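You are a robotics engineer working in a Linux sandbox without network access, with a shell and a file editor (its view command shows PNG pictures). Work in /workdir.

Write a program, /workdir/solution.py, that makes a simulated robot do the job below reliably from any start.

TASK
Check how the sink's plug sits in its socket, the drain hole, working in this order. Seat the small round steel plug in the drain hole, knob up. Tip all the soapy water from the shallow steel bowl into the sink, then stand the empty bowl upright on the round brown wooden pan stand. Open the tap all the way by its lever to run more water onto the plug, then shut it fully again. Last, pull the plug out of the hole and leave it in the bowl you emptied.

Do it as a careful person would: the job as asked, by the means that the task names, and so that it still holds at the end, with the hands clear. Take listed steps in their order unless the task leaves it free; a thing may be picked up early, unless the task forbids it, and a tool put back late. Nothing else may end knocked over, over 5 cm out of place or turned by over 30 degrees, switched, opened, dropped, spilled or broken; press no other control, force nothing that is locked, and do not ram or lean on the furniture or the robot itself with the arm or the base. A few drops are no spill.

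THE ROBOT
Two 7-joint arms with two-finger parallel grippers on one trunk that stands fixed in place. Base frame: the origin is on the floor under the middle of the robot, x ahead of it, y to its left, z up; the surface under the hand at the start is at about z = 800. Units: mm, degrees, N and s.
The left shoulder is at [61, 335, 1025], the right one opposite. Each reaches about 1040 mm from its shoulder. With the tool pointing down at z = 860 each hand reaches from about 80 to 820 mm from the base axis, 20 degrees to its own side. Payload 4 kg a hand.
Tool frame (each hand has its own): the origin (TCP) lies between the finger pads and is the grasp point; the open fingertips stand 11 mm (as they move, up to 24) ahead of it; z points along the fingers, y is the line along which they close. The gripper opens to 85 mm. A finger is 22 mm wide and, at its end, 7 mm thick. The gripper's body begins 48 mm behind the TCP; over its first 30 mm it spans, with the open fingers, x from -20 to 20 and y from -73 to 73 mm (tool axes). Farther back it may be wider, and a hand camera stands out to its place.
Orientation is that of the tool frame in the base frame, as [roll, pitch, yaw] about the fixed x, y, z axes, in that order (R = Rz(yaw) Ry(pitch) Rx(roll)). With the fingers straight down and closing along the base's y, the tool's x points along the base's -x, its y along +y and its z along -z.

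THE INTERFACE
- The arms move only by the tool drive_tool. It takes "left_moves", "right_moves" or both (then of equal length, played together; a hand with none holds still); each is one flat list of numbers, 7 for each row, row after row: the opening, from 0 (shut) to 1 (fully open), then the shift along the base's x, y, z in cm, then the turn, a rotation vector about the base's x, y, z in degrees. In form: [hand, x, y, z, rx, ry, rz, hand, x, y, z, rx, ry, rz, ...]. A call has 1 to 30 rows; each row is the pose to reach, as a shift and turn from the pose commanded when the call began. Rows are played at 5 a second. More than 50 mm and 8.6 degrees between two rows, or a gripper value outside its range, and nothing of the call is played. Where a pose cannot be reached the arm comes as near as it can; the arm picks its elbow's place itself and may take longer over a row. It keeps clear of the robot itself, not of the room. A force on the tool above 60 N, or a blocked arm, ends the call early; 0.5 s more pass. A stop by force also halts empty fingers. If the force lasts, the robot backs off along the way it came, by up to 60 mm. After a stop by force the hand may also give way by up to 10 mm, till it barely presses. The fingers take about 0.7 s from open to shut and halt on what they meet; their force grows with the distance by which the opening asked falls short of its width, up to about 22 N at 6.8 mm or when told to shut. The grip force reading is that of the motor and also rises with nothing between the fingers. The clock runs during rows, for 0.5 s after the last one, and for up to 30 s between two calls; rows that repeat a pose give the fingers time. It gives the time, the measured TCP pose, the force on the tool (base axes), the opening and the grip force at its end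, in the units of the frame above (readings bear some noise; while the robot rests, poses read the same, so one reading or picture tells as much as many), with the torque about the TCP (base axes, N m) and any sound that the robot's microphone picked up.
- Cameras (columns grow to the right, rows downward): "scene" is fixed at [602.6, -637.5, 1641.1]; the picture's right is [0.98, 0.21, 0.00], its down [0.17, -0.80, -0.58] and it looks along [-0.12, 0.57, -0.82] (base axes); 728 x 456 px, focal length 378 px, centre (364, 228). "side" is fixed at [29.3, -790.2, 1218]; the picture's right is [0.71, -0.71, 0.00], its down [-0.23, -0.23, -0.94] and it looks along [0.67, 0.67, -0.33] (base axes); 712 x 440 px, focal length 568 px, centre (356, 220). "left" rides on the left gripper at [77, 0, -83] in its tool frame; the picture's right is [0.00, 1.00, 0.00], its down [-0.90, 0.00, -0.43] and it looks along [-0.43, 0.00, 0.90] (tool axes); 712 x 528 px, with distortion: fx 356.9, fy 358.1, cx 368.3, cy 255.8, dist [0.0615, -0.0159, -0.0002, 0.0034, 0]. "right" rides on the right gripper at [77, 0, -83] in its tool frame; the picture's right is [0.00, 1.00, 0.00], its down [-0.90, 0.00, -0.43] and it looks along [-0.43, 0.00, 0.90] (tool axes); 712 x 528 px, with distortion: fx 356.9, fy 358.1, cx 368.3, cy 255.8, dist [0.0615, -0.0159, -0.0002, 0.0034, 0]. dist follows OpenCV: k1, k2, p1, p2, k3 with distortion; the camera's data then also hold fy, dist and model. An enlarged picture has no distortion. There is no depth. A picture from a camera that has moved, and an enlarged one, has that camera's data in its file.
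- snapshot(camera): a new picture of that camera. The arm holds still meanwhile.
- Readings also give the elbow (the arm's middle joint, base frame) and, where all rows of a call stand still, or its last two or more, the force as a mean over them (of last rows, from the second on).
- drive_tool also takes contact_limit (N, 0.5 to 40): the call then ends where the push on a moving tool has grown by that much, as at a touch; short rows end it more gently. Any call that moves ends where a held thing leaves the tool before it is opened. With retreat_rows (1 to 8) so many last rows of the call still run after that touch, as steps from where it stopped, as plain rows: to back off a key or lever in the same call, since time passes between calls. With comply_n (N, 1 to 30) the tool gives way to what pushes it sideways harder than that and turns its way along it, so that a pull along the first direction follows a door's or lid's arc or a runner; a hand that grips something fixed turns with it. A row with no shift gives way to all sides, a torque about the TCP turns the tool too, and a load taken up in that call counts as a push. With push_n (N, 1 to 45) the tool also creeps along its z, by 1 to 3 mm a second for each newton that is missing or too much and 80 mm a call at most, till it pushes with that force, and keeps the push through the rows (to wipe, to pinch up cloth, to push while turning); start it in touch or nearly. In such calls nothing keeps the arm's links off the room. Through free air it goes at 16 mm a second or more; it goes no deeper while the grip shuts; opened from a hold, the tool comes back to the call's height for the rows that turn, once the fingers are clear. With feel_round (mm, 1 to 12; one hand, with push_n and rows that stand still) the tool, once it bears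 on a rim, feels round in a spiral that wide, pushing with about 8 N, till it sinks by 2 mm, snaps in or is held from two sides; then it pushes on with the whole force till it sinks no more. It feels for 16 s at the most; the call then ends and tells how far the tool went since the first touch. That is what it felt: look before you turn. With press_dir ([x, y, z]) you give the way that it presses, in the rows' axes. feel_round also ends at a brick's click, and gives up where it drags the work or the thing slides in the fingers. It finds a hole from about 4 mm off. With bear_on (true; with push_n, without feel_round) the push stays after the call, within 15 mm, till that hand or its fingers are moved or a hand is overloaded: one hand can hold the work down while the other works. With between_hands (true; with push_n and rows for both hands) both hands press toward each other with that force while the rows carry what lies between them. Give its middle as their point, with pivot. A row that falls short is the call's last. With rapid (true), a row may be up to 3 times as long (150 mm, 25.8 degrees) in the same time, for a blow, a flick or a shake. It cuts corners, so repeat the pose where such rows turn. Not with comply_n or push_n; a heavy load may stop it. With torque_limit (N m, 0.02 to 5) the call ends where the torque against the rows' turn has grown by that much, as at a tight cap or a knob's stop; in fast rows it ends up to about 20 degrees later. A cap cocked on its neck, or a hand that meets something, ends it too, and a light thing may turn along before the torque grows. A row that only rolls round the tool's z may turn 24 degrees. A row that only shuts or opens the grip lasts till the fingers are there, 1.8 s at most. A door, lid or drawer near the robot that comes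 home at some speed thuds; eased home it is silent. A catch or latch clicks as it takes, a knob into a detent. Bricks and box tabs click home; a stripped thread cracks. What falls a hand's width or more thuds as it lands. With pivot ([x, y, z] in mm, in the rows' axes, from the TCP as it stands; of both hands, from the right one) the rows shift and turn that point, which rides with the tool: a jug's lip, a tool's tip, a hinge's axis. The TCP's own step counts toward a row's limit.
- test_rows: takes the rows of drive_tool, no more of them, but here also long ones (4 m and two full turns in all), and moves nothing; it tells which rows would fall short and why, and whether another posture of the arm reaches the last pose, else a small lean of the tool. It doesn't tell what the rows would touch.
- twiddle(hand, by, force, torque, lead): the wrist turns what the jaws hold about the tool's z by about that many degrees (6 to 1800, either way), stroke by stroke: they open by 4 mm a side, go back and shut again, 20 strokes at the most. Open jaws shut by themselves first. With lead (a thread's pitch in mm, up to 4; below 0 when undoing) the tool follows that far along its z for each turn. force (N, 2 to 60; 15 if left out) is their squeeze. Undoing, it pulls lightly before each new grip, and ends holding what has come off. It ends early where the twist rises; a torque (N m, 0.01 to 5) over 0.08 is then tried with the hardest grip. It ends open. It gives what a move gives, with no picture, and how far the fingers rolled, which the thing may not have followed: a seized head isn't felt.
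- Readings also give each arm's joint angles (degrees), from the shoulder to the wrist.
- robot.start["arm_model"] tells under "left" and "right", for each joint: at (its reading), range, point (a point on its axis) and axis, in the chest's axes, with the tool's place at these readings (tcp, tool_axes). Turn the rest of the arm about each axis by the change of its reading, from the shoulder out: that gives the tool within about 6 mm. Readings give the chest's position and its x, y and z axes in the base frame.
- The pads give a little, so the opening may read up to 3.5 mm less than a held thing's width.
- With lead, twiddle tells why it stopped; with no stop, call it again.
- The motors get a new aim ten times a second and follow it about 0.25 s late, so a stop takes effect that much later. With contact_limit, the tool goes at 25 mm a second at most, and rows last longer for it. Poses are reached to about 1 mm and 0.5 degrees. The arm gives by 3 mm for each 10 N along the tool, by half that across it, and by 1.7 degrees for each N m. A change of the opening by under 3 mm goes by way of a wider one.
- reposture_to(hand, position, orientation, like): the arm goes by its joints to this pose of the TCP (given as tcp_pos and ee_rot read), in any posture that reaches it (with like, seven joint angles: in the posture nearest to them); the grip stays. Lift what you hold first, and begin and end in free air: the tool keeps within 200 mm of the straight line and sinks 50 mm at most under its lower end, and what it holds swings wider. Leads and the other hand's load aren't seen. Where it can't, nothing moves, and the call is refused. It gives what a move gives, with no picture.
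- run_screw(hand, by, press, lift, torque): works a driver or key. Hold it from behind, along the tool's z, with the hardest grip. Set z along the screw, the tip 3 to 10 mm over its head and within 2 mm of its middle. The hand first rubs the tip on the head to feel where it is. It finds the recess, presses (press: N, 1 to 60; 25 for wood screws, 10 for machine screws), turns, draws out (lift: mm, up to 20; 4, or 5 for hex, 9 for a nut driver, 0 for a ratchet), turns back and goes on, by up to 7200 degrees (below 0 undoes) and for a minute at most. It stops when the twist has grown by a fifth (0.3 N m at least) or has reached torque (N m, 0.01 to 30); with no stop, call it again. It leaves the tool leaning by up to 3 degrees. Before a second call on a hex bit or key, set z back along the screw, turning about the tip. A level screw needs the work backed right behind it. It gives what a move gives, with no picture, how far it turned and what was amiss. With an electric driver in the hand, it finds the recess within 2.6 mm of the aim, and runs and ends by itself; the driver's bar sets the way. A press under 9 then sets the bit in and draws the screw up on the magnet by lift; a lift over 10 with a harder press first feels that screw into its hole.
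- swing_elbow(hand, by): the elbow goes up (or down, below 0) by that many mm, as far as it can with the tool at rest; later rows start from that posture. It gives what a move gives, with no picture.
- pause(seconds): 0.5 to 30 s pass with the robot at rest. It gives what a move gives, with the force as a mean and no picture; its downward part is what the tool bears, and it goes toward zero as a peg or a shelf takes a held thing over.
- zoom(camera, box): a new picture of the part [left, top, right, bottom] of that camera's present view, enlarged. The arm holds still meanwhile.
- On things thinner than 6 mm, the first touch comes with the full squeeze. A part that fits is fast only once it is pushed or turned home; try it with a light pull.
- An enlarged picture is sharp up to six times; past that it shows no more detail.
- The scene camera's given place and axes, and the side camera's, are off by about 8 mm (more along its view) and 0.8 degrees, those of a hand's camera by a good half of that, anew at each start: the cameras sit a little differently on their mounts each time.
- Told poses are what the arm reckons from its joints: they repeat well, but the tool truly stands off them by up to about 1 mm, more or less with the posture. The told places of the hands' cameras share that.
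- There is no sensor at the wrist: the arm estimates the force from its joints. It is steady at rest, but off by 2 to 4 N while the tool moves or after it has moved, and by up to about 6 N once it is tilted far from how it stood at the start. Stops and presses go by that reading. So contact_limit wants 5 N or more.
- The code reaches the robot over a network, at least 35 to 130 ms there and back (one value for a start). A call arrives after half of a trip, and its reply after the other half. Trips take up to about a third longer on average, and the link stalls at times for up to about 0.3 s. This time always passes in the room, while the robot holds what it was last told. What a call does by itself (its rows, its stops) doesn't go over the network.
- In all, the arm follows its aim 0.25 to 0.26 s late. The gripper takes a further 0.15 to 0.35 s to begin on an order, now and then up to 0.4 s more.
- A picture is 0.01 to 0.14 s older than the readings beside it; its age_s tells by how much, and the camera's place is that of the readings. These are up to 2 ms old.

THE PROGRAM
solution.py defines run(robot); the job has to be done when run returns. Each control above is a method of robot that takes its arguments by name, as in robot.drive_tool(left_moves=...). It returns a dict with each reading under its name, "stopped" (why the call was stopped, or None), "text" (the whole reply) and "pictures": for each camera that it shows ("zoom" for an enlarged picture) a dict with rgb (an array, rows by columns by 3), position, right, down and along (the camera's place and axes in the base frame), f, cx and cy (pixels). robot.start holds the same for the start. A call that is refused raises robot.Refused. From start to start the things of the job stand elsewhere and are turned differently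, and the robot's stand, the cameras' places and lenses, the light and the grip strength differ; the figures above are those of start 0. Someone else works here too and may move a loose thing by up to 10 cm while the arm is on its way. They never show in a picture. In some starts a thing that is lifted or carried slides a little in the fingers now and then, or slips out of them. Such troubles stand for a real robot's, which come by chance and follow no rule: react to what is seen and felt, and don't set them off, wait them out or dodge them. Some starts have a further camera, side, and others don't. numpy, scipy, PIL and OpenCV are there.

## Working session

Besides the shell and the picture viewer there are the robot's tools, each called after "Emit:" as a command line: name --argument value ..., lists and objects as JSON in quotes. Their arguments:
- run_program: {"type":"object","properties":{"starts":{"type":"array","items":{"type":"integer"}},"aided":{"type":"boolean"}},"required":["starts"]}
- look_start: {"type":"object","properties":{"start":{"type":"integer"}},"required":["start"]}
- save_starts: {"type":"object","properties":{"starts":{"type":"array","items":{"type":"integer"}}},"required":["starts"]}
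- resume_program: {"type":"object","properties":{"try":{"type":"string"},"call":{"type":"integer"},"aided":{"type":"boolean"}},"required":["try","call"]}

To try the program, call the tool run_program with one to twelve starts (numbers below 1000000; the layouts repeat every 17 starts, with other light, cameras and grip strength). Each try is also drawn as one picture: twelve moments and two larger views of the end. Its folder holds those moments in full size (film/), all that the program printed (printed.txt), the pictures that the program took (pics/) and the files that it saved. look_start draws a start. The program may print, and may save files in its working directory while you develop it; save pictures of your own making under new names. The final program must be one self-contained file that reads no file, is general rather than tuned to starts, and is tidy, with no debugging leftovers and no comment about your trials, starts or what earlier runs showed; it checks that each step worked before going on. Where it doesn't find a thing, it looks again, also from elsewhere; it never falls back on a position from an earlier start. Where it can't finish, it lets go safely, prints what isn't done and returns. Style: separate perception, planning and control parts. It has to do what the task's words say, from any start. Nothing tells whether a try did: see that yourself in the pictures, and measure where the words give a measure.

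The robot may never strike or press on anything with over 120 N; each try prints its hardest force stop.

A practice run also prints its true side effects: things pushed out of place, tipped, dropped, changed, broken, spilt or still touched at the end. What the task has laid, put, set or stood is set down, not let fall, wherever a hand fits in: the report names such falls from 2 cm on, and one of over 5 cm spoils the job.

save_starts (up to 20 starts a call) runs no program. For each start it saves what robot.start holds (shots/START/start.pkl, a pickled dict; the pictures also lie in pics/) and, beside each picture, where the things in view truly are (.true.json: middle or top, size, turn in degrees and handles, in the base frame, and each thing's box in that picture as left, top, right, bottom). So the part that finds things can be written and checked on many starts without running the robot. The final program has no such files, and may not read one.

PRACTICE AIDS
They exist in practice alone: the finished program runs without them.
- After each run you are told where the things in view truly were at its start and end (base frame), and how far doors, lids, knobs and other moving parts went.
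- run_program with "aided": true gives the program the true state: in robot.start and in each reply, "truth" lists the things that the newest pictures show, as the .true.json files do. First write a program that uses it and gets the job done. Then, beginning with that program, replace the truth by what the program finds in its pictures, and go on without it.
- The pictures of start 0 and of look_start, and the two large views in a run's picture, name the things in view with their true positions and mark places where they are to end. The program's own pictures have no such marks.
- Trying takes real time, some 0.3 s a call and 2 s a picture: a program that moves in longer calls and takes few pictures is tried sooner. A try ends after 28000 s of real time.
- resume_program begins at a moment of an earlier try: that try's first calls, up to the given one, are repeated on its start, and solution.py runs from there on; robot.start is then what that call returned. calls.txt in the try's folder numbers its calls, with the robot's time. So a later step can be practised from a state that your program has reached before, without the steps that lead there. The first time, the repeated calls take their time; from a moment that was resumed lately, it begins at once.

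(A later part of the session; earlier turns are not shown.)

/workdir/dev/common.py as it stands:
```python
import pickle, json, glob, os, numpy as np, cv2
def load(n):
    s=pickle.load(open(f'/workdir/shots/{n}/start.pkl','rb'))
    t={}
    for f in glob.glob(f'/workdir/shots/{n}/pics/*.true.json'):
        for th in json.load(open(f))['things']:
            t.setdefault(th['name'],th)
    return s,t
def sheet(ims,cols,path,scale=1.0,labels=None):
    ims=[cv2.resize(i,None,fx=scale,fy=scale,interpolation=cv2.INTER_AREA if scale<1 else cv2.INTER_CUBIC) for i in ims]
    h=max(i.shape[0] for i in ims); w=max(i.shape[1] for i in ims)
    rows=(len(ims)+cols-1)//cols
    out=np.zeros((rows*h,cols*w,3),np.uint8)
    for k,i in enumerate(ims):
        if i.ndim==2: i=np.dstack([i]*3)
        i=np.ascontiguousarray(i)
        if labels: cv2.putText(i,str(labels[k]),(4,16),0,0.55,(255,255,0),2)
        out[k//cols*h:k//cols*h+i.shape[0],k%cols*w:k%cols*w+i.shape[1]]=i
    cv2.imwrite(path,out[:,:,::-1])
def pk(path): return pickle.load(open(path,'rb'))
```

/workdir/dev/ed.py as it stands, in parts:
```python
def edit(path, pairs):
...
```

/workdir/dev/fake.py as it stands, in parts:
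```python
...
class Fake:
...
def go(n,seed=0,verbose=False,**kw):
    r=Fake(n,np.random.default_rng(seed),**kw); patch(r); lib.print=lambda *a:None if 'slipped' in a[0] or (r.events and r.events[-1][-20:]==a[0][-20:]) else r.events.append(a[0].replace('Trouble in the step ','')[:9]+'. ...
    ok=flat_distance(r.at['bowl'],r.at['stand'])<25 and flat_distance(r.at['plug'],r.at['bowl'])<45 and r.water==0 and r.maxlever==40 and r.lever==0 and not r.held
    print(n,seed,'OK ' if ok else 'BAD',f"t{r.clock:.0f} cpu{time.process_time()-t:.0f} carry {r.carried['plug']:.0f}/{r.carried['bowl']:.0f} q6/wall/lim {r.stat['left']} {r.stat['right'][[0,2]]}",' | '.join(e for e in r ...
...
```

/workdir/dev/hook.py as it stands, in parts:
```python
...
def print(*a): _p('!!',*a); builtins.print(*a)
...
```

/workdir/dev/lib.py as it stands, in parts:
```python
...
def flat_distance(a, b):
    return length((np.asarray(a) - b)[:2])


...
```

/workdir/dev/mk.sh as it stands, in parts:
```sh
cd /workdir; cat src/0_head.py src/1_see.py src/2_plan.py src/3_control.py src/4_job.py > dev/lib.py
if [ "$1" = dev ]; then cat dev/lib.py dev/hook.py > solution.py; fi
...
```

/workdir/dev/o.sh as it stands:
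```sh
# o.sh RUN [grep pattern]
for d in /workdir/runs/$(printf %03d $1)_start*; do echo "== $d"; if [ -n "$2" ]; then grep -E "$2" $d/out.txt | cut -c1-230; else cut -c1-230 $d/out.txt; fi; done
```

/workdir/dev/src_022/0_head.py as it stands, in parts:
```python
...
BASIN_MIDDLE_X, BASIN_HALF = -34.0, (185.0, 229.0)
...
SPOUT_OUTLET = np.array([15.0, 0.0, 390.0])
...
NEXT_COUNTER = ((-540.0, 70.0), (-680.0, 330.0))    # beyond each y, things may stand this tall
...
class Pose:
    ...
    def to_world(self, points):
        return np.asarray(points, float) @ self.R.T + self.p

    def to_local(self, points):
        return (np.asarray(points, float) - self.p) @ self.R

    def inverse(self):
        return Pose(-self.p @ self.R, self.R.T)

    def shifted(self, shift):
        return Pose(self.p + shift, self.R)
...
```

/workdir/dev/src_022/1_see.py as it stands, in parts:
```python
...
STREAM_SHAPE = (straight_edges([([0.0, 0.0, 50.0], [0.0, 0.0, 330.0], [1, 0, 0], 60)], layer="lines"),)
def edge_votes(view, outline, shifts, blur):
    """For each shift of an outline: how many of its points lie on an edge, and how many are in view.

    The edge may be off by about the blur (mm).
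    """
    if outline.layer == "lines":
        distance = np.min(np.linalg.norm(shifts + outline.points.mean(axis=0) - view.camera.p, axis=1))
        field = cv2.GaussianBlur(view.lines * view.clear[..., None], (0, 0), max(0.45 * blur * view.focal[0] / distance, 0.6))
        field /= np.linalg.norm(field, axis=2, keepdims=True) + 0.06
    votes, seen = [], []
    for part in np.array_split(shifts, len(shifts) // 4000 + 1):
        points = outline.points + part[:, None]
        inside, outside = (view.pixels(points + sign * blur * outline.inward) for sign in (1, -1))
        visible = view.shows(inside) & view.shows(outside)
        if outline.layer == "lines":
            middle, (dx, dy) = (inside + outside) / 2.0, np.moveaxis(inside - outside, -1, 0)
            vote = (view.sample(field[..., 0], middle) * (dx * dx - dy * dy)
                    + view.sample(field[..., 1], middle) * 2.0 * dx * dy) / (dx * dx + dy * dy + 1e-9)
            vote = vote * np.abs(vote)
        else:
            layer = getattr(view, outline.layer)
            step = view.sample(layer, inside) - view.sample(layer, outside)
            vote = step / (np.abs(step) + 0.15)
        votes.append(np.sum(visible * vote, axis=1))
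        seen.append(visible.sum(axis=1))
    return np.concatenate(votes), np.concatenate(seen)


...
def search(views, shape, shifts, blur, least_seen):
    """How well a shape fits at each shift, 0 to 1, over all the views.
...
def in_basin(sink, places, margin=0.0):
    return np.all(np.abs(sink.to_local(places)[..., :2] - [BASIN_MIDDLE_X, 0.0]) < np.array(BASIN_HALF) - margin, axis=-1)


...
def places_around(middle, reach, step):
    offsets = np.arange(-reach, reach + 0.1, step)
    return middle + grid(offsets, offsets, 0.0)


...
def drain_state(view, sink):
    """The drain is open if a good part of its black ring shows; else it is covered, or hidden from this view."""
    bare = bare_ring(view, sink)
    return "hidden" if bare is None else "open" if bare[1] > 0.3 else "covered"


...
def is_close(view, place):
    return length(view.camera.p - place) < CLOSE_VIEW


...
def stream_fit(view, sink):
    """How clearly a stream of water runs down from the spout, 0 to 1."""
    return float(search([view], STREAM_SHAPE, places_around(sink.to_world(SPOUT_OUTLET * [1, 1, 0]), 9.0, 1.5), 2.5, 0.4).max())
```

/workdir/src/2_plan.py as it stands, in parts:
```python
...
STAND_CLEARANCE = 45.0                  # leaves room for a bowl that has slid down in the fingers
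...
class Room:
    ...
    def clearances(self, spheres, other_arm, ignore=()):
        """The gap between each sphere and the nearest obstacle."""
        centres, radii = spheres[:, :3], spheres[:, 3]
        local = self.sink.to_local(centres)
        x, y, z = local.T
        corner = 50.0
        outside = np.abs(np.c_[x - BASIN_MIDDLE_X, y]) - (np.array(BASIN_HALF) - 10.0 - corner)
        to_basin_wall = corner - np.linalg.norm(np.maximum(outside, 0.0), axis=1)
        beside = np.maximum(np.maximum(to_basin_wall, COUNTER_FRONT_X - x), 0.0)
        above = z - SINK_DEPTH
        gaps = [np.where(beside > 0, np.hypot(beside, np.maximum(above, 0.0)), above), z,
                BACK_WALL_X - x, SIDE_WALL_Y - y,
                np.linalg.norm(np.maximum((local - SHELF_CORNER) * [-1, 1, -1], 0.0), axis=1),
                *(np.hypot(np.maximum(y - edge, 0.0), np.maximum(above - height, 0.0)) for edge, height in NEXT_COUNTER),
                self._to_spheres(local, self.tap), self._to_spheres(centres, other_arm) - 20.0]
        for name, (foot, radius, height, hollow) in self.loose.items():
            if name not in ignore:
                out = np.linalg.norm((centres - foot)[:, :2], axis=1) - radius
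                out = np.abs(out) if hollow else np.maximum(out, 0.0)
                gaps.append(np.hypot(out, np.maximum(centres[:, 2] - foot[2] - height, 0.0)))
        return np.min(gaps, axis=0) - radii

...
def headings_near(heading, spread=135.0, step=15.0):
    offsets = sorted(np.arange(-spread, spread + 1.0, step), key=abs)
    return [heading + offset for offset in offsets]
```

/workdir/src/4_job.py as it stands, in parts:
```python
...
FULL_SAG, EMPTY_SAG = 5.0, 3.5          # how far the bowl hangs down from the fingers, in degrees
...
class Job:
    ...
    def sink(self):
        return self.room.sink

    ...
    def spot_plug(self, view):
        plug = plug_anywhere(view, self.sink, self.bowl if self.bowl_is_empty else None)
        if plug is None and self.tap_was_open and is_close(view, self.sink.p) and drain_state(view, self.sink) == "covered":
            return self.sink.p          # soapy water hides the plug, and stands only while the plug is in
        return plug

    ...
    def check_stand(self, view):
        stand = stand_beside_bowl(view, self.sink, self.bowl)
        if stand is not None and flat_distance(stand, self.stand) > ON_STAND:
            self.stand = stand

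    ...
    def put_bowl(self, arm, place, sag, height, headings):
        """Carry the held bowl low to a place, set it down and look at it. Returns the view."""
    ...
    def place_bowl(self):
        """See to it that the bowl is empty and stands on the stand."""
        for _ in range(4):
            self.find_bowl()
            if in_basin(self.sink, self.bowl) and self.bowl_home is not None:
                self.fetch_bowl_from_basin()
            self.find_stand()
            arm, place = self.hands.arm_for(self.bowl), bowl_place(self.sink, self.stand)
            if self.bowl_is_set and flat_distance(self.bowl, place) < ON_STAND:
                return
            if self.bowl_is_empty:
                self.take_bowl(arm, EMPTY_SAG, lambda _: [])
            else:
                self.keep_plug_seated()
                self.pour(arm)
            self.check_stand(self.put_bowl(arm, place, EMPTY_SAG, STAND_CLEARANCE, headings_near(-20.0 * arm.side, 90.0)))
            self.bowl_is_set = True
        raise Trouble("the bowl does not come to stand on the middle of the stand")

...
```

```bash
cd /workdir; for s in 60 70 68; do echo == $s; grep -n -B8 -A22 "missed the plug" runs/023_start$s/out.txt | cut -c1-200; done; sh dev/o.sh 23 'DEV|TEXT|STOP'
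```

```text
== 60
53-[233] stand_at None 
54-[233] stand_beside_bowl None 
55-[233] choose_with_posture drain_views ((35.408187937299445), ([  48.1,   32.4,   30. ,  117.8, -101.2,   20.7,  103.3])) cpu 0.6
56-[243] drain_state covered 
57-[243] plug_on_drain [620.    0.3 631. ] err [-3.   1.3  1. ]
58-[243] choose_with_posture take_plug (((35.64696083722741), 1.0), ([  48.4,   32.1,   30. ,  118.4, -102. ,   20.7,  104.2])) cpu 3.9
59-[250] drain_state covered 
60-[250] plug_on_drain [622.5  -0.3 631. ] err [-0.5  0.7  1. ]
61:[258] !! Trouble in the step 'pull the plug and leave it in the bowl': the fingers missed the plug
62-[258] choose  0 cpu 0.0
63-[260] choose  0 cpu 0.0
64-[262] choose  1 cpu 0.0
65-[273] DEV swing  [-48.7   7.8 -60.   91.5  10.1  59.8  -7.7] [-46.3   7.2 -56.8  91.5   8.9  59.8  -6.6]
66-[274] bowl_at [ 678.2 -414.4  814. ] err [-0.8  1.6  1. ]
67-[274] stand_at None 
68-[274] stand_beside_bowl None 
69-[274] choose_with_posture drain_views ((35.408187937299445), ([  48.1,   32.4,   30. ,  117.8, -101.2,   20.7,  103.3])) cpu 0.7
70-[285] drain_state open 
71-[285] plug_on_drain None 
72-[285] plug_in_basin [680.1 -58.9 631. ] err [-4.9  1.1  1. ]
73-[285] choose_with_posture take_plug (((28.77741498320358), 1.0), ([ 41.1,  34.4,  30. , 113.4, -95. ,  21. ,  96. ])) cpu 3.8
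74-[292] drain_state open 
75-[292] plug_on_drain None 
76-[292] plug_in_basin [682.  -59.2 631. ] err [-3.   0.8  1. ]
77-[301] choose stow_plug 10.0 cpu 0.4
78-[307] bowl_at [ 678.4 -415.5  814. ] err [-0.6  0.5  1. ]
79-[312] stop stow_plug  [672.5, -416.2, 856.1] [-0.1, -0.7, 0.9] 20.4
80-[316] plug_in_bowl [ 683.3 -415.7  818. ] err [ 1.3 -0.7  1. ]
81-[324] bowl_at [ 678.5 -414.9  814. ] err [-1.5  1.1  1. ]
82-[324] stand_at None 
83-[324] stand_beside_bowl None 
== 70
52-[238] stand_at None 
53-[238] stand_beside_bowl None 
54-[238] choose_with_posture drain_views ((35.36114905851833), ([  48. ,   32.2,   30. ,  117.8, -100.8,   20.7,  102.9])) cpu 0.6
55-[248] drain_state covered 
56-[248] plug_on_drain [620.9   0.4 631.7] err [-3.1  0.4  1.7]
57-[248] choose_with_posture take_plug (((35.64900552856675), 1.0), ([  48.4,   32.1,   30. ,  118.2, -101.4,   20.7,  103.6])) cpu 3.5
58-[255] drain_state covered 
59-[255] plug_on_drain [624.1  -0.5 631.7] err [ 0.1 -0.5  1.7]
60:[262] !! Trouble in the step 'pull the plug and leave it in the bowl': the fingers missed the plug
61-[262] choose  0 cpu 0.0
62-[264] choose  0 cpu 0.0
63-[266] choose  2 cpu 0.0
64-[278] DEV swing  [ 4.1  2.8  0.  92.7 -0.5 59.4  1.1] [ 8.5  2.6  4.7 92.9 -0.6 59.4  1.2]
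65-[280] bowl_at [ 805.3 -362.7  814.7] err [-2.7 -0.7  1.7]
66-[280] stand_at None 
67-[280] stand_beside_bowl None 
68-[280] choose_with_posture drain_views ((35.36114905851833), ([  48. ,   32.2,   30. ,  117.8, -100.8,   20.7,  102.9])) cpu 0.7
69-[290] drain_state open 
70-[290] plug_on_drain None 
71-[290] plug_in_basin [662.   45.  631.7] err [-6.   0.   1.7]
72-[290] choose_with_posture take_plug (((22.041190786285767), 1.0), ([ 75. ,  48.1,  60. , 106.8, -86.9,  29.5,  57.6])) cpu 4.3
73-[298] DEV swing take_plug [ 75.   48.1  60.  106.8 -86.9  29.5  57.6] [ 73.4  46.6  56.8 106.5 -85.   27.1  57.1]
74-[300] drain_state hidden 
75-[300] plug_on_drain None 
76-[300] plug_in_basin [667.9  45.1 631.7] err [-0.1  0.1  1.7]
77-[308] choose stow_plug 10.0 cpu 0.5
78-[319] bowl_at None 
79-[324] stop stow_plug  [800.6, -363.6, 855.9] [-0.4, 0.1, -1.0] 20.4
80-[328] plug_in_bowl [ 808.2 -365.8  818.7] err [ 1.2 -3.8  1.7]
81-[336] bowl_at [ 805.8 -362.9  814.7] err [-3.2  0.1  1.7]
82-[336] stand_at None 
== 68
5-[66] DEV swing survey [ 4.2  2.9  0.  93.  -0.4 59.1  0.9] [10.9  2.7  7.3 93.2 -1.1 59.1  1.8]
6-[66] survey_sink [623.4   1.  631.7] -0.12 [ 0.8  0.7  1.7 -0.1  0.1  0.1] [ 3.3  1.9 -9.5 -0.6  0.1 -0.2]
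7-[66] plug_on_counter [603.5 316.6 801.7] err [-1.5 -0.4  1.7]
8-[66] choose_with_posture take_plug (((23.025135853381258), 1.0), ([ -5. ,   6.9, -30. , 112.2,  43.9,  44.2, -74.7])) cpu 5.8
9-[82] drain_state open 
10-[82] plug_on_drain None 
11-[82] plug_in_basin None 
12-[82] plug_on_counter [604.1 317.9 801.7] err [-0.9  0.9  1.7]
13:[90] !! Trouble in the step 'seat the plug in the drain': the fingers missed the plug
14-[90] choose  0 cpu 0.0
15-[100] DEV swing  [ 4.   2.9  0.  92.7 -0.5 59.4  1.1] [-2.6  3.  -6.9 92.6  0.  59.2  0.8]
16-[102] plug_on_counter [658.2 366.3 801.7] err [-1.8 -0.7  1.7]
17-[102] choose_with_posture take_plug (((27.974840943348084), 1.0), ([-10. ,  14.4, -30. , 103.9,  47. ,  46.3, -74. ])) cpu 5.6
18-[117] plug_on_counter [659.3 367.7 801.7] err [-0.7  0.7  1.7]
19-[126] choose seat_plug -25.728889849858277 cpu 0.2
20-[136] stop seat_plug  [618.6, 4.1, 669.7] [-0.9, 0.1, 0.7] 20.9
21-[140] drain_state covered 
22-[140] plug_on_drain [623.6   1.6 631.7] err [-0.4  1.6  1.7]
23-[140] drain_middle [623.5   1.7 631.7] err [0.5 1.7 1.7]
24-[150] DEV swing seat_plug [ 4.   2.9  0.  92.7 -0.5 59.4  1.1] [ 0.   3.1 -4.1 92.4 -0.3 59.5  0.9]
25-[152] bowl_at [ 478.7 -388.7  801.7] err [-1.3  1.3  1.7]
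26-[152] stand_at [ 735.7 -367.3  801.7] err [-3.3 -0.3  1.7]
27-[152] drain_state covered 
28-[152] choose_with_posture take_bowl ((75.0), ([-34.2,   6.1,   0. , 111.3, -33.1,  69.6, 125.1])) cpu 3.4
29-[169] bowl_at [ 478.2 -388.9  801.7] err [-1.8  1.1  1.7]
30-[169] choose take_bowl 75.0 cpu 0.2
31-[179] DEV glide take_bowl [-36.8  28.8  -3.4 128.4 -52.1  38.3 157.4] [-44.9  26.  -11.9 131.6 -54.4  34.2 161.5] [-40.   25.7  -5.6 131.6 -56.4  36.9 163.4]
32-[179] choose pour -20.0 cpu 0.1
33-[184] weigh pour 6.3 
34-[194] weigh pour 1.8 
35-[201] weigh pour 2.9 
== /workdir/runs/023_start60
[13] DEV swing survey [ 4.1  3.5  0.  92.4 -0.4 59.2  1. ] [ 8.9  3.3  5.3 92.6 -1.2 59.1  1.6]
[24] DEV swing survey [ 4.2  3.5  0.  92.4 -0.4 59.2  1. ] [-1.8  3.7 -6.3 92.   0.  59.4  0.4]
[46] DEV swing survey [ 4.2  2.9  0.  93.  -0.4 59.1  0.9] [10.5  2.6  6.9 93.4 -1.2 58.9  1.8]
[66] DEV swing survey [ 4.2  2.9  0.  93.  -0.4 59.1  0.9] [10.8  2.9  7.4 93.  -1.4 59.3  2.2]
[120] DEV swing seat_plug [ 4.2  3.   0.  92.7 -0.4 59.3  0.9] [ 0.1  3.1 -4.8 92.7  0.6 59.1 -0.1]
[139] DEV swing take_bowl [-46.    4.5   0.  113.1 -26.   81.2 146.6] [-41.4   4.4   4.9 113.2 -26.2  81.4 146.4]
[141] DEV glide take_bowl [-41.4   4.4   4.9 113.2 -26.2  81.4 146.4] [-42.1  13.3   4.7 123.9 -29.7  64.4 157.1] [-45.8  13.6   0.5 123.8 -29.1  63.9 156.6]
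[151] DEV glide take_bowl [-53.4  28.5  -9.1 130.5 -33.1  43.3 166.2] [-64.7  26.7 -19.8 132.4 -32.   41.2 167.1] [-68.   27.6 -24.2 132.4 -29.5  40.  163.7]
[194] DEV swing rest_view [ 4.2  2.9  0.  92.9 -0.4 59.3  1. ] [ 7.6  2.8  3.7 92.9 -0.7 59.3  1.3]
[202] DEV swing run_tap [-29.6  49.3 -60.   87.7  32.6  15.4  10.5] [-29.2  48.7 -58.9  87.5  29.   15.4  13.5]
[273] DEV swing  [-48.7   7.8 -60.   91.5  10.1  59.8  -7.7] [-46.3   7.2 -56.8  91.5   8.9  59.8  -6.6]
== /workdir/runs/023_start61
[13] DEV swing survey [ 4.2  2.9  0.  93.  -0.4 59.1  0.9] [ 7.8  2.7  3.8 93.3 -0.6 58.9  1.1]
[24] DEV swing survey [ 4.2  3.   0.  93.  -0.4 59.1  0.9] [ 0.9  3.3 -3.6 92.5  0.1 59.5  0.4]
[45] DEV swing survey [ 5.   2.4  0.  93.5 -0.  59.1  0. ] [11.5  2.3  7.1 93.6 -1.  59.3  1.1]
[65] DEV swing survey [ 3.6  2.4  0.  93.6 -0.7 59.   1.7] [10.3  2.1  7.1 93.9 -1.2 58.9  2.3]
[67] DEV swing rest_view [ 4.2  3.   0.  92.7 -0.4 59.3  0.9] [11.   3.   7.5 92.7 -1.5 59.5  2.1]
[116] DEV swing seat_plug [ 4.2  3.   0.  92.7 -0.4 59.3  0.9] [-2.2  3.1 -6.8 92.5  0.2 59.2  0.5]
[119] DEV swing rest_view [ 4.2  2.9  0.  92.9 -0.4 59.3  0.9] [10.7  2.6  6.7 93.2 -0.9 59.2  1.5]
[146] DEV glide take_bowl [-39.5  28.6  -3.5 129.6 -51.7  38.4 159.6] [-51.   26.4 -16.4 132.2 -51.2  33.2 160.9] [-42.5  25.3  -5.3 132.4 -55.3  37.4 165.1]
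[212] DEV glide turn_lever [ 19.7  66.9   8.3 101.5  11.8 -86.2  13.4] [-13.4  59.9 -51.6  77.1  79.   11.9 -36.6] [-11.9  58.1 -47.9  77.2  71.3  10.3 -30.5]
[224] DEV swing run_tap [ 4.2  2.9  0.  92.9 -0.4 59.3  0.9] [ 1.   2.9 -3.3 92.7 -0.2 59.4  0.7]
== /workdir/runs/023_start62
[47] DEV swing survey [ 5.8 -4.1  0.  99.9  0.4 59.1 -1. ] [  9.7  -4.3   3.6 100.1   0.7  59.   -1.1]
[68] DEV swing survey [  4.2  -4.2   0.  100.   -0.4  59.1   1. ] [ 8.9 -4.2  4.4 99.9  0.  59.5  0.6]
[70] DEV swing rest_view [ 4.8 -3.7  0.  99.4 -0.1 59.3  0.3] [ 9.3 -4.   4.3 99.7  0.2 59.2  0.2]
[140] DEV swing rest_view [ 5.2 -3.8  0.  99.5  0.1 59.3 -0.2] [ 9.3 -3.8  3.9 99.3  0.4 59.7 -0.4]
[155] DEV swing take_bowl [-39.1  -4.    0.  106.2 -27.7  92.1 133.8] [-35.   -4.1   3.5 106.1 -27.3  92.  133. ]
[168] DEV glide take_bowl [-47.3  26.2  -9.6 137.1 -41.4  37.8 168. ] [-59.1  24.4 -20.7 138.5 -40.   36.2 169. ] [-61.   24.9 -24.  137.9 -36.8  35.7 164.7]
[236] DEV glide turn_lever [  2.5  65.9 -14.7 109.6  24.9 -83.9  36. ] [-13.3  52.9 -43.   86.5  39.3   1.2  -0.5] [-12.1  51.6 -41.1  87.2  35.5   0.7   3.6]
== /workdir/runs/023_start63
[12] DEV swing survey [ 5.   1.9  0.  94.  -0.  59.1  0. ] [11.3  1.6  6.4 94.5 -0.3 58.8  0.3]
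[22] DEV swing survey [ 3.6  1.8  0.  94.1 -0.7 59.1  1.6] [21.7  1.3 19.  94.8 -1.8 59.   2.8]
[43] DEV swing survey [ 4.9  2.4  0.  93.5 -0.  59.1  0.1] [10.   2.3  5.4 93.5 -0.3 59.2  0.3]
[62] DEV swing survey [ 3.6  2.4  0.  93.6 -0.7 59.1  1.6] [ 9.7  2.2  6.3 93.6 -1.  59.3  2.1]
[152] DEV glide take_bowl [-37.5  28.6  -2.8 128.6 -41.7  43.2 163.3] [-50.1  26.8 -15.6 130.9 -40.6  39.3 164.6] [-41.7  25.9  -4.8 131.2 -45.3  42.6 169.7]
[193] DEV swing rest_view [ 4.2  2.7  0.  93.1 -0.4 59.2  0.9] [ 7.5  2.5  3.5 93.3 -0.6 59.   0.9]
[217] DEV glide turn_lever [ -1.2  67.7 -18.9 100.4  28.4 -74.2  34.3] [-14.   60.  -49.7  75.   40.6   9.9   4.8] [-12.8  58.3 -46.9  75.9  35.8   9.1   8.7]
== /workdir/runs/023_start64
[23] DEV swing survey [ 3.5  2.3  0.  93.6 -0.7 59.1  1.7] [-1.9  2.6 -5.7 93.3 -0.4 59.3  1.4]
[44] DEV swing survey [ 5.   2.4  0.  93.5 -0.  59.1  0. ] [11.2  2.2  6.5 93.7 -0.4 59.   0.3]
[63] DEV swing survey [ 3.5  2.3  0.  93.6 -0.7 59.1  1.7] [ 8.1  2.2  4.9 93.7 -1.3 59.1  2. ]
[144] DEV glide take_bowl [-36.3  27.5  -6.2 133.5 -57.9  34.1 161.2] [-47.7  25.4 -19.3 136.  -57.9  28.9 162.6] [-38.5  24.   -7.8 136.  -61.   33.5 165.3]
[208] DEV glide turn_lever [ -1.9  68.4 -19.3  99.6  29.8 -74.3  34.6] [-14.3  60.3 -50.   74.7  40.5  10.2   5.3] [-12.9  58.5 -47.1  75.4  35.6   9.5   9.3]
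[267] DEV swing rest_view [ 3.8  2.9  0.  93.  -0.6 59.1  1.4] [ 7.4  2.7  4.  93.2 -1.3 58.9  2. ]
== /workdir/runs/023_start65
[145] DEV glide take_bowl [-36.2  27.3  -6.  133.9 -58.   33.9 161.4] [-47.9  25.4 -19.3 136.1 -58.   28.8 162.8] [-38.9  24.5  -7.7 136.1 -61.5  33.8 166.5]
[197] DEV swing run_tap [  27.3   56.7   60.    66.4 -102.2   66.8   81.6] [ 26.   55.2  55.7  66.4 -99.5  64.3  82.3]
[208] DEV glide turn_lever [  22.4   70.4   54.2   41.7 -101.2   56.4   68.5] [  31.7   71.6   42.2   81.5 -161.9   65.6  153.5] [  34.    74.1   48.1   81.1 -163.9   67.2  147.9]
== /workdir/runs/023_start66
[12] DEV swing survey [ 3.6  9.4  0.  85.5 -0.7 60.1  1.6] [ 1.1  9.5 -3.1 85.5  0.1 60.   1. ]
[42] DEV swing survey [ 3.6  9.4  0.  85.5 -0.7 60.1  1.6] [ 6.3  9.3  3.1 85.6 -1.3 60.   2. ]
[59] DEV swing survey [ 3.7  9.4  0.  85.6 -0.6 60.   1.5] [ 6.7  9.5  3.4 85.4 -1.2 60.3  2.1]
[76] DEV swing take_plug [ -0.9   6.2 -30.  113.1  44.9  60.  -98. ] [  2.7   5.8 -25.8 113.1  44.1  59.4 -96.8]
[126] DEV swing take_bowl [-32.8  -5.2   0.  107.2 -31.2  81.8 115.5] [-25.4  -5.4   6.5 107.3 -30.5  81.4 114.7]
[128] DEV glide take_bowl [-25.4  -5.4   6.5 107.3 -30.5  81.4 114.7] [-27.3   8.5   6.2 130.6 -41.8  52.2 140.1] [-32.    8.6   1.  130.6 -41.5  51.4 139.6]
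[138] DEV glide take_bowl [-37.1  28.5  -2.8 129.6 -43.8  42.4 164.9] [-47.7  26.2 -13.8 131.9 -42.8  39.2 165.9] [-39.   25.6  -3.8 131.4 -45.   42.5 167.4]
== /workdir/runs/023_start67
[13] DEV swing survey [ 5.5  3.   0.  92.8  0.3 59.2 -0.6] [ 8.8  3.   3.7 92.9 -0.4 59.2  0. ]
[46] DEV swing survey [ 4.2  2.9  0.  92.9 -0.4 59.2  0.9] [ 8.9  2.9  5.2 92.8 -1.1 59.3  1.6]
[67] DEV swing survey [ 4.3  2.9  0.  92.9 -0.4 59.1  0.9] [11.   2.8  7.4 93.2 -1.3 59.1  1.6]
[141] DEV swing take_bowl [-44.6   5.7   0.  124.9 -33.6  63.3 140.9] [-38.7   5.6   6.4 125.2 -34.1  63.6 141.6]
[143] DEV glide take_bowl [-38.7   5.6   6.4 125.2 -34.1  63.6 141.6] [-39.1   9.7   6.2 128.9 -37.   57.5 147.2] [-44.    9.9   0.6 128.8 -36.4  56.7 146. ]
[204] DEV swing run_tap [-29.7  49.1 -60.   87.9  32.7  15.4  10.3] [-29.1  48.4 -58.7  87.6  29.2  15.5  12.9]
[222] DEV glide turn_lever [ -0.9  67.8 -18.  100.1  28.8 -74.7  33.6] [-14.1  60.1 -49.9  74.8  41.6  10.2   3.8] [-13.   58.6 -47.7  75.4  37.2   9.8   7.9]
== /workdir/runs/023_start68
[25] DEV swing survey [ 3.6  1.8  0.  94.2 -0.7 59.   1.6] [ -8.3   2.2 -12.2  93.8  -0.3  59.    1.3]
[46] DEV swing survey [ 4.2  2.9  0.  93.  -0.4 59.1  0.9] [10.   2.7  6.3 93.2 -1.3 59.1  1.7]
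[66] DEV swing survey [ 4.2  2.9  0.  93.  -0.4 59.1  0.9] [10.9  2.7  7.3 93.2 -1.1 59.1  1.8]
[100] DEV swing  [ 4.   2.9  0.  92.7 -0.5 59.4  1.1] [-2.6  3.  -6.9 92.6  0.  59.2  0.8]
[150] DEV swing seat_plug [ 4.   2.9  0.  92.7 -0.5 59.4  1.1] [ 0.   3.1 -4.1 92.4 -0.3 59.5  0.9]
[179] DEV glide take_bowl [-36.8  28.8  -3.4 128.4 -52.1  38.3 157.4] [-44.9  26.  -11.9 131.6 -54.4  34.2 161.5] [-40.   25.7  -5.6 131.6 -56.4  36.9 163.4]
[246] DEV glide turn_lever [ 19.2  66.5   7.9 101.7  12.8 -85.6  12.9] [-12.9  59.4 -50.6  77.2  78.   11.3 -36.4] [ -8.9  55.2 -41.4  77.9  61.9   7.  -25.1]
== /workdir/runs/023_start69
[48] DEV swing survey [ 4.9 -3.   0.  98.9 -0.1 59.1  0.1] [ 8.1 -3.2  3.1 99.2  0.  58.9  0. ]
[70] DEV swing rest_view [ 4.8 -3.7  0.  99.3 -0.1 59.4  0.2] [ 8.1 -4.   3.1 99.6  0.1 59.2  0. ]
[204] DEV swing rest_view [ 5.1 -3.8  0.  99.4  0.  59.4 -0.1] [11.2 -4.   5.6 99.6  0.5 59.3 -0.4]
[242] DEV swing run_tap [ 5.1 -3.8  0.  99.4  0.  59.4 -0.1] [-3.3 -3.9 -7.4 99.5 -1.2 59.   1.2]
== /workdir/runs/023_start70
[12] DEV swing survey [ 2.9  1.8  0.  94.2 -1.  59.1  2.4] [ 9.2  1.7  6.5 94.2 -1.2 59.2  2.7]
[24] DEV swing survey [ 5.8  2.   0.  94.   0.4 59.1 -0.9] [ 0.9  2.  -5.  94.1  0.6 58.8 -1. ]
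[44] DEV swing survey [ 4.2  2.9  0.  93.  -0.4 59.1  0.9] [10.1  2.9  6.4 92.9 -1.1 59.4  1.7]
[64] DEV swing survey [ 4.3  2.9  0.  92.9 -0.4 59.1  0.9] [ 7.2  2.7  3.4 93.1 -1.  59.1  1.7]
[134] DEV swing seat_plug [ 4.4  3.1  0.  92.4 -0.3 59.4  0.7] [ 0.4  3.2 -4.5 92.2  0.5 59.5  0.1]
[225] DEV glide turn_lever [ -0.3  69.1 -17.3  99.5  28.7 -77.7  35.1] [-14.2  60.3 -50.3  74.6  42.4  10.4   3.2] [-13.   58.5 -47.6  75.2  37.3  10.2   7.5]
[278] DEV swing  [ 4.1  2.8  0.  92.7 -0.5 59.4  1.1] [ 8.5  2.6  4.7 92.9 -0.6 59.4  1.2]
[298] DEV swing take_plug [ 75.   48.1  60.  106.8 -86.9  29.5  57.6] [ 73.4  46.6  56.8 106.5 -85.   27.1  57.1]
== /workdir/runs/023_start71
[189] DEV swing run_tap [-19.1  56.  -60.   71.9  60.1  24.2 -19.2] [-18.5  55.2 -58.   71.6  56.2  23.3 -16.5]
[209] DEV glide turn_lever [ 23.1  71.6  16.6  82.3   6.1 -70.8   0.5] [ -7.6  72.4 -62.9  51.2  69.7  26.4 -15.2] [ -6.7  70.1 -57.7  52.3  64.6  24.6 -13.4]
[230] DEV swing drain_views [ 42.9  40.1  30.  101.1 -79.4  22.7  76.9] [ 40.9  39.6  26.9 100.7 -76.8  21.1  75. ]
[234] DEV swing take_plug [ 43.1  40.   30.  101.3 -79.7  22.7  77.3] [ 40.8  39.4  26.4 101.1 -77.1  20.9  75.8]
```

```bash
cd /workdir; cat > dev/lint.py <<'E'
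import ast,re,collections
src=open('/workdir/dev/lib.py').read(); T=ast.parse(src)
for k,l in enumerate(src.split('\n'),1):
    if len(l)>120: print('long',k,len(l),l.strip()[:80])
cnt=collections.Counter(re.findall(r'[A-Za-z_]\w*',src))
for n in ast.walk(T):
    if isinstance(n,(ast.FunctionDef,ast.ClassDef)) and cnt[n.name]<2 and not n.name.startswith('__'): print('unused def',n.name)
    if isinstance(n,ast.Name) and isinstance(n.ctx,ast.Store) and cnt[n.id]<2: print('unused name',n.id)
    if isinstance(n,ast.Attribute) and isinstance(n.ctx,ast.Store) and cnt[n.attr]<2: print('unused attr',n.attr)
for f in ast.walk(T):
    if isinstance(f,ast.FunctionDef):
        st={n.id for n in ast.walk(f) if isinstance(n,ast.Name) and isinstance(n.ctx,ast.Store)}|{a.arg for a in f.args.args}; ld={n.id for n in ast.walk(f) if isinstance(n,ast.Name) and isinstance(n.ctx,ast.Load)}
        if st-ld-{'_','self'}: print('unused local',f.name,st-ld-{'_','self'})
E
python dev/lint.py
```

```text
long 262 126 field = cv2.GaussianBlur(view.lines * view.clear[..., None], (0, 0), max(0.45 * 
long 377 122 return np.all(np.abs(sink.to_local(places)[..., :2] - [BASIN_MIDDLE_X, 0.0]) < n
long 531 128 return float(search([view], STREAM_SHAPE, places_around(sink.to_world(SPOUT_OUTL
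long 791 121 *(np.hypot(np.maximum(y - edge, 0.0), np.maximum(above - height, 0.0)) for edge,
long 1279 124 if plug is None and self.tap_was_open and is_close(view, self.sink.p) and drain_
long 1491 122 self.check_stand(self.put_bowl(arm, place, EMPTY_SAG, STAND_CLEARANCE, headings_
unused def inverse
```

View /workdir/runs/023_start70/film.png

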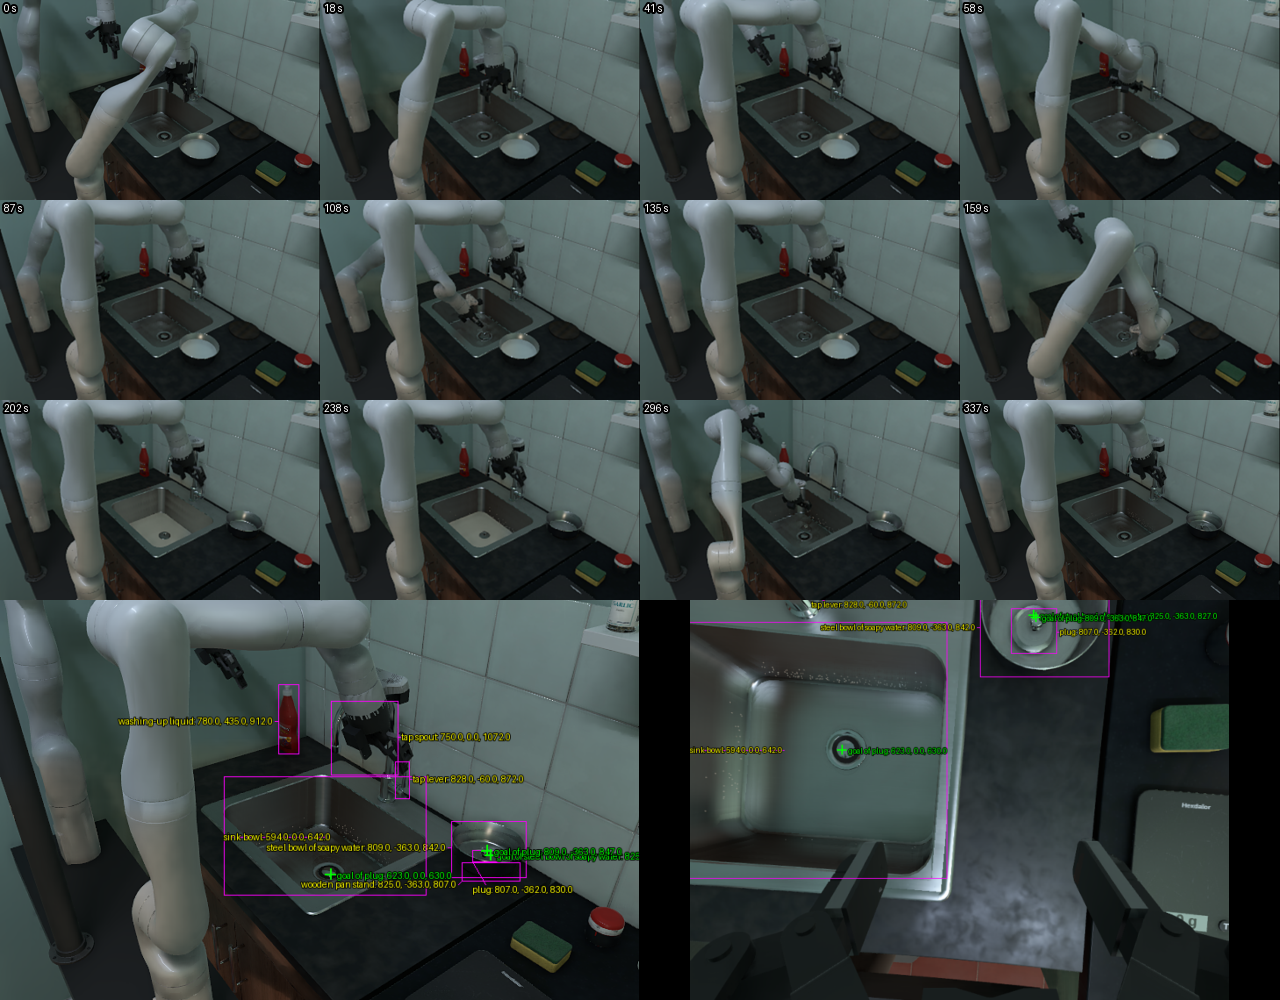

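```bash
cd /workdir/dev; python - <<'E'
from ed import edit
edit('0_head.py',[
("""    def inverse(self):
        return Pose(-self.p @ self.R, self.R.T)

""",""),
])
edit('1_see.py',[
("""        field = cv2.GaussianBlur(view.lines * view.clear[..., None], (0, 0), max(0.45 * blur * view.focal[0] / distance, 0.6))
""","""        spread = max(0.45 * blur * view.focal[0] / distance, 0.6)
        field = cv2.GaussianBlur(view.lines * view.clear[..., None], (0, 0), spread)
"""),
("""    return np.all(np.abs(sink.to_local(places)[..., :2] - [BASIN_MIDDLE_X, 0.0]) < np.array(BASIN_HALF) - margin, axis=-1)
""","""    from_middle = np.abs(sink.to_local(places)[..., :2] - [BASIN_MIDDLE_X, 0.0])
    return np.all(from_middle < np.array(BASIN_HALF) - margin, axis=-1)
"""),
("""    return float(search([view], STREAM_SHAPE, places_around(sink.to_world(SPOUT_OUTLET * [1, 1, 0]), 9.0, 1.5), 2.5, 0.4).max())
""","""    places = places_around(sink.to_world(SPOUT_OUTLET * [1, 1, 0]), 9.0, 1.5)
    return float(search([view], STREAM_SHAPE, places, 2.5, 0.4).max())
"""),
])
edit('2_plan.py',[
("""                *(np.hypot(np.maximum(y - edge, 0.0), np.maximum(above - height, 0.0)) for edge, height in NEXT_COUNTER),
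""","""                *(np.hypot(np.maximum(y - edge, 0.0), np.maximum(above - tall, 0.0)) for edge, tall in NEXT_COUNTER),
"""),
])
edit('4_job.py',[
("""        if plug is None and self.tap_was_open and is_close(view, self.sink.p) and drain_state(view, self.sink) == "covered":
            return self.sink.p          # soapy water hides the plug, and stands only while the plug is in
""","""        under_water = self.tap_was_open and is_close(view, self.sink.p)
        if plug is None and under_water and drain_state(view, self.sink) == "covered":
            return self.sink.p          # soapy water hides the plug, and stands only while the plug is in
"""),
("""            self.check_stand(self.put_bowl(arm, place, EMPTY_SAG, STAND_CLEARANCE, headings_near(-20.0 * arm.side, 90.0)))
""","""            view = self.put_bowl(arm, place, EMPTY_SAG, STAND_CLEARANCE, headings_near(-20.0 * arm.side, 90.0))
            self.check_stand(view)
"""),
])
E
sed -i 's/P.inverse()@Pose(s.at\[\(.[a-z]*.\)\],np.eye(3))/Pose(P.to_local(s.at[\1]),P.R.T)/g' fake.py; grep -n "inverse" *.py | grep -v "^lib\|^e[0-9]" | cut -c1-120; sh mk.sh; python lint.py; cd ..; for s in runs/02[23]_start*; do echo -n "${s#runs/} "; grep -E "weigh|stream_fit|turn_lever (True|False)|turn_lever  |stop turn_lever" $s/out.txt | grep -v DEV | sed -E 's/^\[[0-9]+\] //; s/weigh pour/w/; s/stream_fit (0\.[0-9]{1,2})[0-9]*/S\1/; s/turn_lever run_tap//; s/stop turn_lever +\[[^]]*\] //' | tr '\n' ' ' | tr -s ' ' | cut -c1-200; echo; done
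```

```text
t_held.py:8:            done.add(e[0]); v=V(e,'right',M['right']); tool=P_(e[2],'right'); rim=tool@G.inverse(); exp=rim@
t_sl.py:7:    v=V(e,'right',M); rim=(v.tool@hang.inverse()).p; t=e[3][B]
022_start32 w 5.9 w 1.2 w 0.1 [-0.4, 2.0, 6.4] 14.0 S0.54 [2.1, 4.9, 1.3] 11.2 stream_fit -0.020112521994891722 

022_start33 w 5.4 w 1.4 w 1.6 [4.2, -0.3, -0.5] 12.4 S0.43 [-1.1, -1.1, 0.3] 11.2 stream_fit -0.07167628634047621 

022_start43 w 6.7 w -1.6 w 1.3 [2.4, 3.3, -0.3] 13.4 S0.56 [-0.4, 0.5, 0.3] 11.2 stream_fit -0.09842702248335629 

022_start45 w 5.7 w -0.1 w 1.1 [-1.5, 0.5, 3.0] 14.0 S0.52 [-3.6, 1.0, 0.8] 11.2 stream_fit -0.10873885252511274 

022_start46 w 2.1 w 1.1 w -2.5 [1.0, -0.8, 3.7] 13.3 S0.60 [-4.5, 0.0, 5.0] 11.2 stream_fit -0.12282349255757655 

022_start48 w 6.3 w -0.6 w 2.0 [3.7, -1.1, -0.2] 12.0 S0.51 [-4.3, 0.0, -2.1] 11.3 stream_fit -0.05105906566350851 

022_start49 w 5.4 w 2.6 w 2.6 [2.5, -0.5, 1.4] 13.1 S0.59 [-2.3, -1.8, -0.3] 11.5 stream_fit -0.04170996760445653 

022_start50 w 6.0 w 0.5 w 1.7 [-1.7, -0.2, -1.7] 13.2 S0.55 [-5.2, -1.5, 0.9] 11.2 stream_fit -0.09082707292760817 

022_start52 w 6.0 w 0.9 w 1.7 [-2.4, 3.5, -0.9] 13.6 S0.60 [-6.9, 1.5, 0.5] 11.2 stream_fit -0.07253255850902528 

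022_start56 w 6.9 w 2.8 w 1.6 [-0.2, -0.4, -2.6] 13.7 S0.48 [-2.1, -0.6, -2.0] 11.2 stream_fit -0.08114327978234347 

023_start60 w 6.3 w 1.5 w 0.5 [2.9, 4.2, -0.2] 13.9 S0.56 [0.0, 2.5, 1.0] 11.2 stream_fit -0.12033768287160056 

023_start61 w 5.3 w -0.1 w 1.3 [0.9, 2.5, 3.1] 13.6 S0.57 [0.3, 1.4, 2.4] 11.3 stream_fit -0.04677764915836335 

023_start62 w 5.6 w 0.6 w 2.0 [-0.1, -0.4, 0.4] 13.1 S0.53 [-0.3, 1.6, 0.1] 11.2 stream_fit -0.08410685185445563 

023_start63 w 4.0 w 1.8 w 0.1 [6.0, 1.6, -0.7] 13.3 S0.56 [-0.5, 1.2, 1.9] 11.2 stream_fit -0.10248576607147125 

023_start64 w 3.3 w 0.2 w -0.1 [-0.1, -2.7, 1.1] 12.8 S0.51 [-4.8, -0.1, 3.2] 11.2 stream_fit -0.046848916476542 

023_start65 w 6.6 w 2.1 w 2.6 [2.0, -1.4, 0.9] 12.0 S0.55 [-3.5, -0.1, -1.7] 11.2 stream_fit -0.10929584831508286 

023_start66 w 4.7 w 0.3 w -0.5 [2.0, 0.7, 4.1] 13.7 S0.34 [-2.8, 1.7, 0.6] 11.8 stream_fit -0.09325706419915744 

023_start67 w 4.5 w 1.4 w 0.3 [2.4, -0.2, 3.3] 12.8 S0.44 [-2.4, 1.7, 0.7] 11.2 stream_fit -0.08259156881764029 

023_start68 w 6.3 w 1.8 w 2.9 [1.7, -5.5, -5.2] 12.7 S0.55 [-2.4, -3.2, -0.9] 11.3 stream_fit -0.026945698339299735 

023_start69 w 5.8 w -0.2 w 1.5 [6.4, 0.6, 2.1] 13.7 S0.57 [5.4, 1.5, 0.6] 12.0 stream_fit -0.05364334980418287 

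023_start70 w 6.5 w 3.0 w 2.9 [-0.5, 1.4, -3.7] 13.7 S0.51 [-2.1, 0.5, -0.8] 11.2 stream_fit -0.08320560433094892 

023_start71 w 5.5 w 4.9 w 1.1 [4.2, -1.0, -2.3] 12.9 S0.56 [1.7, 0.7, -1.7] 11.0 stream_fit -0.07406281537547962 
```

```bash
cd /workdir/dev; python - <<'E'
from common import load
import numpy as np
for n in range(17):
    s,t=load(n); d=np.array(t['kitchen sink plug hole']['top'])
    print(n,d[0],*[np.array(t[k]['centre'][:2]) if k in t else None for k in('plug','steel bowl of soapy water','wooden pan stand','washing-up liquid')],s['left_tcp_pos'],s['right_tcp_pos'],s['chest position'])
E
cat > rnd.py <<'E'
"""random layouts on the stand-in"""
from fake import *
import fake
from multiprocessing import Pool
def one(k):
    rng=np.random.default_rng(k); X=float(rng.choice(eval(sys.argv[2])))
    while True:
        p=np.array([rng.uniform(max(290,X-300),min(680,X+100)),rng.uniform(300,455),800]); b=np.array([rng.uniform(max(320,X-255),min(560,X-40)),rng.uniform(-420,-345),800]); s=np.array([rng.uniform(660,min(880,X+202)),rng.uniform(-430,-345),800]); bo=np.array([X+rng.uniform(88,250),rng.uniform(350,445),800])
        if flat_distance(b,s)>200 and flat_distance(p,bo)>150: break
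    init=Fake.__init__
    def new(self,*a,**kw):
        init(self,*a,**kw); self.drain=np.array([X,0,630.]); self.sink=Pose(self.drain,np.eye(3)); self.at={'plug':p.copy(),'bowl':b.copy(),'stand':s.copy(),'bottle':bo}
    Fake.__init__=new
    import io,contextlib; f=io.StringIO()
    with contextlib.redirect_stdout(f): ok=go(k%17,k,verbose=True)
    Fake.__init__=init
    o=f.getvalue().strip()
    if not ok or '..' in o or 'unreach' in o: print(k,X,p[:2],b[:2],s[:2],o[:330],flush=True)
    return ok
with Pool(2) as P: res=P.map(one,eval(sys.argv[1]),1)
print(sum(res),'of',len(res))
E
export OMP_NUM_THREADS=1; time python rnd.py 'range(24)' '[523,773]'
```

```text
0 623.0 [605. 317.] [ 480. -390.] [ 739. -367.] None [443.3, 122.8, 1133.0] [429.0, -331.9, 1106.1] [-0.0, -0.1, 1024.5]
1 573.0 [295. 402.] [ 331. -368.] [ 684. -406.] None [443.4, 120.1, 1122.0] [399.2, -228.5, 1139.0] [-0.2, -0.2, 1024.8]
2 623.0 [445. 420.] [ 528. -359.] [ 825. -363.] None [441.7, 128.2, 1087.8] [384.6, -252.1, 1132.3] [0.0, -0.1, 1025.0]
3 723.0 [461. 455.] [ 486. -415.] [ 704. -412.] None [454.7, 69.7, 1113.9] [371.1, -272.1, 1157.8] [-0.1, 0.1, 1024.7]
4 723.0 [523. 457.] [ 609. -400.] [ 867. -385.] None [433.3, 153.6, 1108.4] [374.7, -267.6, 1137.5] [-0.1, -0.1, 1024.9]
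5 573.0 [610. 327.] [ 352. -386.] [ 742. -361.] None [364.5, 92.5, 1172.6] [389.2, -244.8, 1164.3] [0.1, -0.0, 1024.7]
6 673.0 [458. 310.] [ 450. -392.] [ 808. -373.] None [445.4, 113.8, 1098.0] [480.8, -252.9, 1081.4] [-0.0, 0.0, 1024.6]
7 623.0 [533. 316.] [ 480. -354.] [ 809. -424.] None [364.3, 92.6, 1169.2] [391.3, -240.2, 1165.9] [-0.0, 0.2, 1024.9]
8 673.0 [364. 405.] [ 440. -408.] [ 669. -348.] None [367.4, 83.6, 1138.2] [384.0, -253.3, 1131.6] [0.0, 0.1, 1024.9]
9 623.0 [457. 386.] [ 391. -397.] [ 679. -416.] [711. 390.] [438.0, 139.4, 1138.5] [450.1, -362.3, 1123.8] [-0.1, -0.2, 1025.0]
10 623.0 [648. 378.] [ 467. -398.] [ 706. -400.] None [438.1, 138.9, 1080.9] [474.4, -265.5, 1085.4] [0.0, 0.0, 1024.9]
11 573.0 [587. 414.] [ 389. -348.] [ 686. -397.] None [442.5, 125.1, 1091.5] [442.7, -315.0, 1084.9] [0.1, 0.1, 1024.6]
12 623.0 [508. 304.] [ 441. -362.] [ 682. -425.] None [453.5, 75.9, 1112.5] [497.4, -381.6, 1084.0] [-0.0, 0.1, 1024.6]
13 623.0 [621. 410.] [ 466. -361.] [ 733. -393.] None [449.3, 97.3, 1118.8] [461.2, -289.3, 1087.0] [-0.1, -0.1, 1024.8]
14 723.0 [423. 407.] [ 465. -361.] [ 743. -348.] None [450.2, 96.5, 1109.6] [464.1, -283.1, 1089.8] [-0.0, 0.0, 1024.8]
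15 673.0 [525. 388.] [ 438. -353.] [ 682. -381.] None [438.9, 135.8, 1122.6] [439.0, -320.5, 1073.9] [-0.0, 0.1, 1024.9]
16 623.0 [392. 357.] [ 411. -404.] [ 747. -354.] None [371.5, 62.0, 1163.8] [407.2, -212.6, 1152.7] [0.0, -0.1, 1024.8]
24 of 24
real	3m41.568s
user	6m45.088s
sys	0m0.729s
```

```bash
cd /workdir/dev; sed -e 's/    init=Fake.__init__/    mode=sys.argv[3]\n    if "p" in mode: p=np.array([b[0],-rng.uniform(300,455),800]) if "b" in mode else (b+s)\/2*[1,0,1]+[0,-rng.uniform(300,310),0]\n    if "b" in mode: b=np.array([b[0],rng.uniform(350,400),800])\n    if "s" in mode: s=np.array([s[0],rng.uniform(345,400),800]); bo=np.array([X+230,-400,800.])\n    init=Fake.__init__/' rnd.py > rnd2.py; export OMP_NUM_THREADS=1; time python rnd2.py 'range(10)' '[573,623,673,723]' pbs;  time python rnd2.py 'range(6)' '[573,623,673,723]' pb
```

```text
6 623.0 [ 440. -319.] [440. 353.] [764. 392.] 6 6 BAD t256 cpu19 carry 9/33 q6/wall/lim [  2. 151.   9.] [17. 13.] 'tip the ..the pan stand': the arm has no safe way there | Not done:..ve the bowl on the pan stand, the hands clear
7 723.0 [ 489. -373.] [489. 365.] [852. 360.] 7 7 OK  t443 cpu28 carry 19/31 q6/wall/lim [ 0. 40.  8.] [21.  6.] 'tip the ..the pan stand': the arm has no safe way there
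9 of 10
1 623.0 [ 471. -362.] [471. 360.] [ 790. -404.] 1 1 BAD t737 cpu33 carry 9/59 q6/wall/lim [ 1. 73. 11.] [19. 10.] 'tip the ..the pan stand': the arm has no safe way there | Not done:..ve the bowl on the pan stand, the hands clear
0 723.0 [ 470. -445.] [470. 391.] [ 861. -378.] 0 0 BAD t716 cpu34 carry 10/51 q6/wall/lim [ 0. 66. 11.] [21. 13.] 'tip the ..the pan stand': the arm has no safe way there | Not done:..ve the bowl on the pan stand, the hands clear
2 723.0 [ 476. -402.] [476. 378.] [ 820. -414.] 2 2 BAD t720 cpu33 carry 10/54 q6/wall/lim [ 0. 68. 15.] [19. 12.] 'tip the ..the pan stand': the arm has no safe way there | Not done:..ve the bowl on the pan stand, the hands clear
3 723.0 [ 522. -318.] [522. 370.] [ 755. -389.] 3 3 BAD t699 cpu33 carry 8/41 q6/wall/lim [22. 66.  4.] [17.  8.] 'tip the ..the pan stand': the arm has no safe way there | Not done:..ve the bowl on the pan stand, the hands clear
4 673.0 [ 429. -384.] [429. 395.] [ 741. -362.] 4 4 BAD t728 cpu33 carry 10/56 q6/wall/lim [ 1. 68. 11.] [15. 13.] 'tip the ..the pan stand': the arm has no safe way there | Not done:..ve the bowl on the pan stand, the hands clear
5 673.0 [ 451. -376.] [451. 384.] [ 869. -354.] 5 5 BAD t721 cpu32 carry 10/53 q6/wall/lim [ 1. 72. 10.] [16.  7.] 'tip the ..the pan stand': the arm has no safe way there | Not done:..ve the bowl on the pan stand, the hands clear
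0 of 6
real	2m3.511s
user	3m48.684s
sys	0m0.885s

real	1m40.560s
user	3m17.215s
sys	0m1.027s
```

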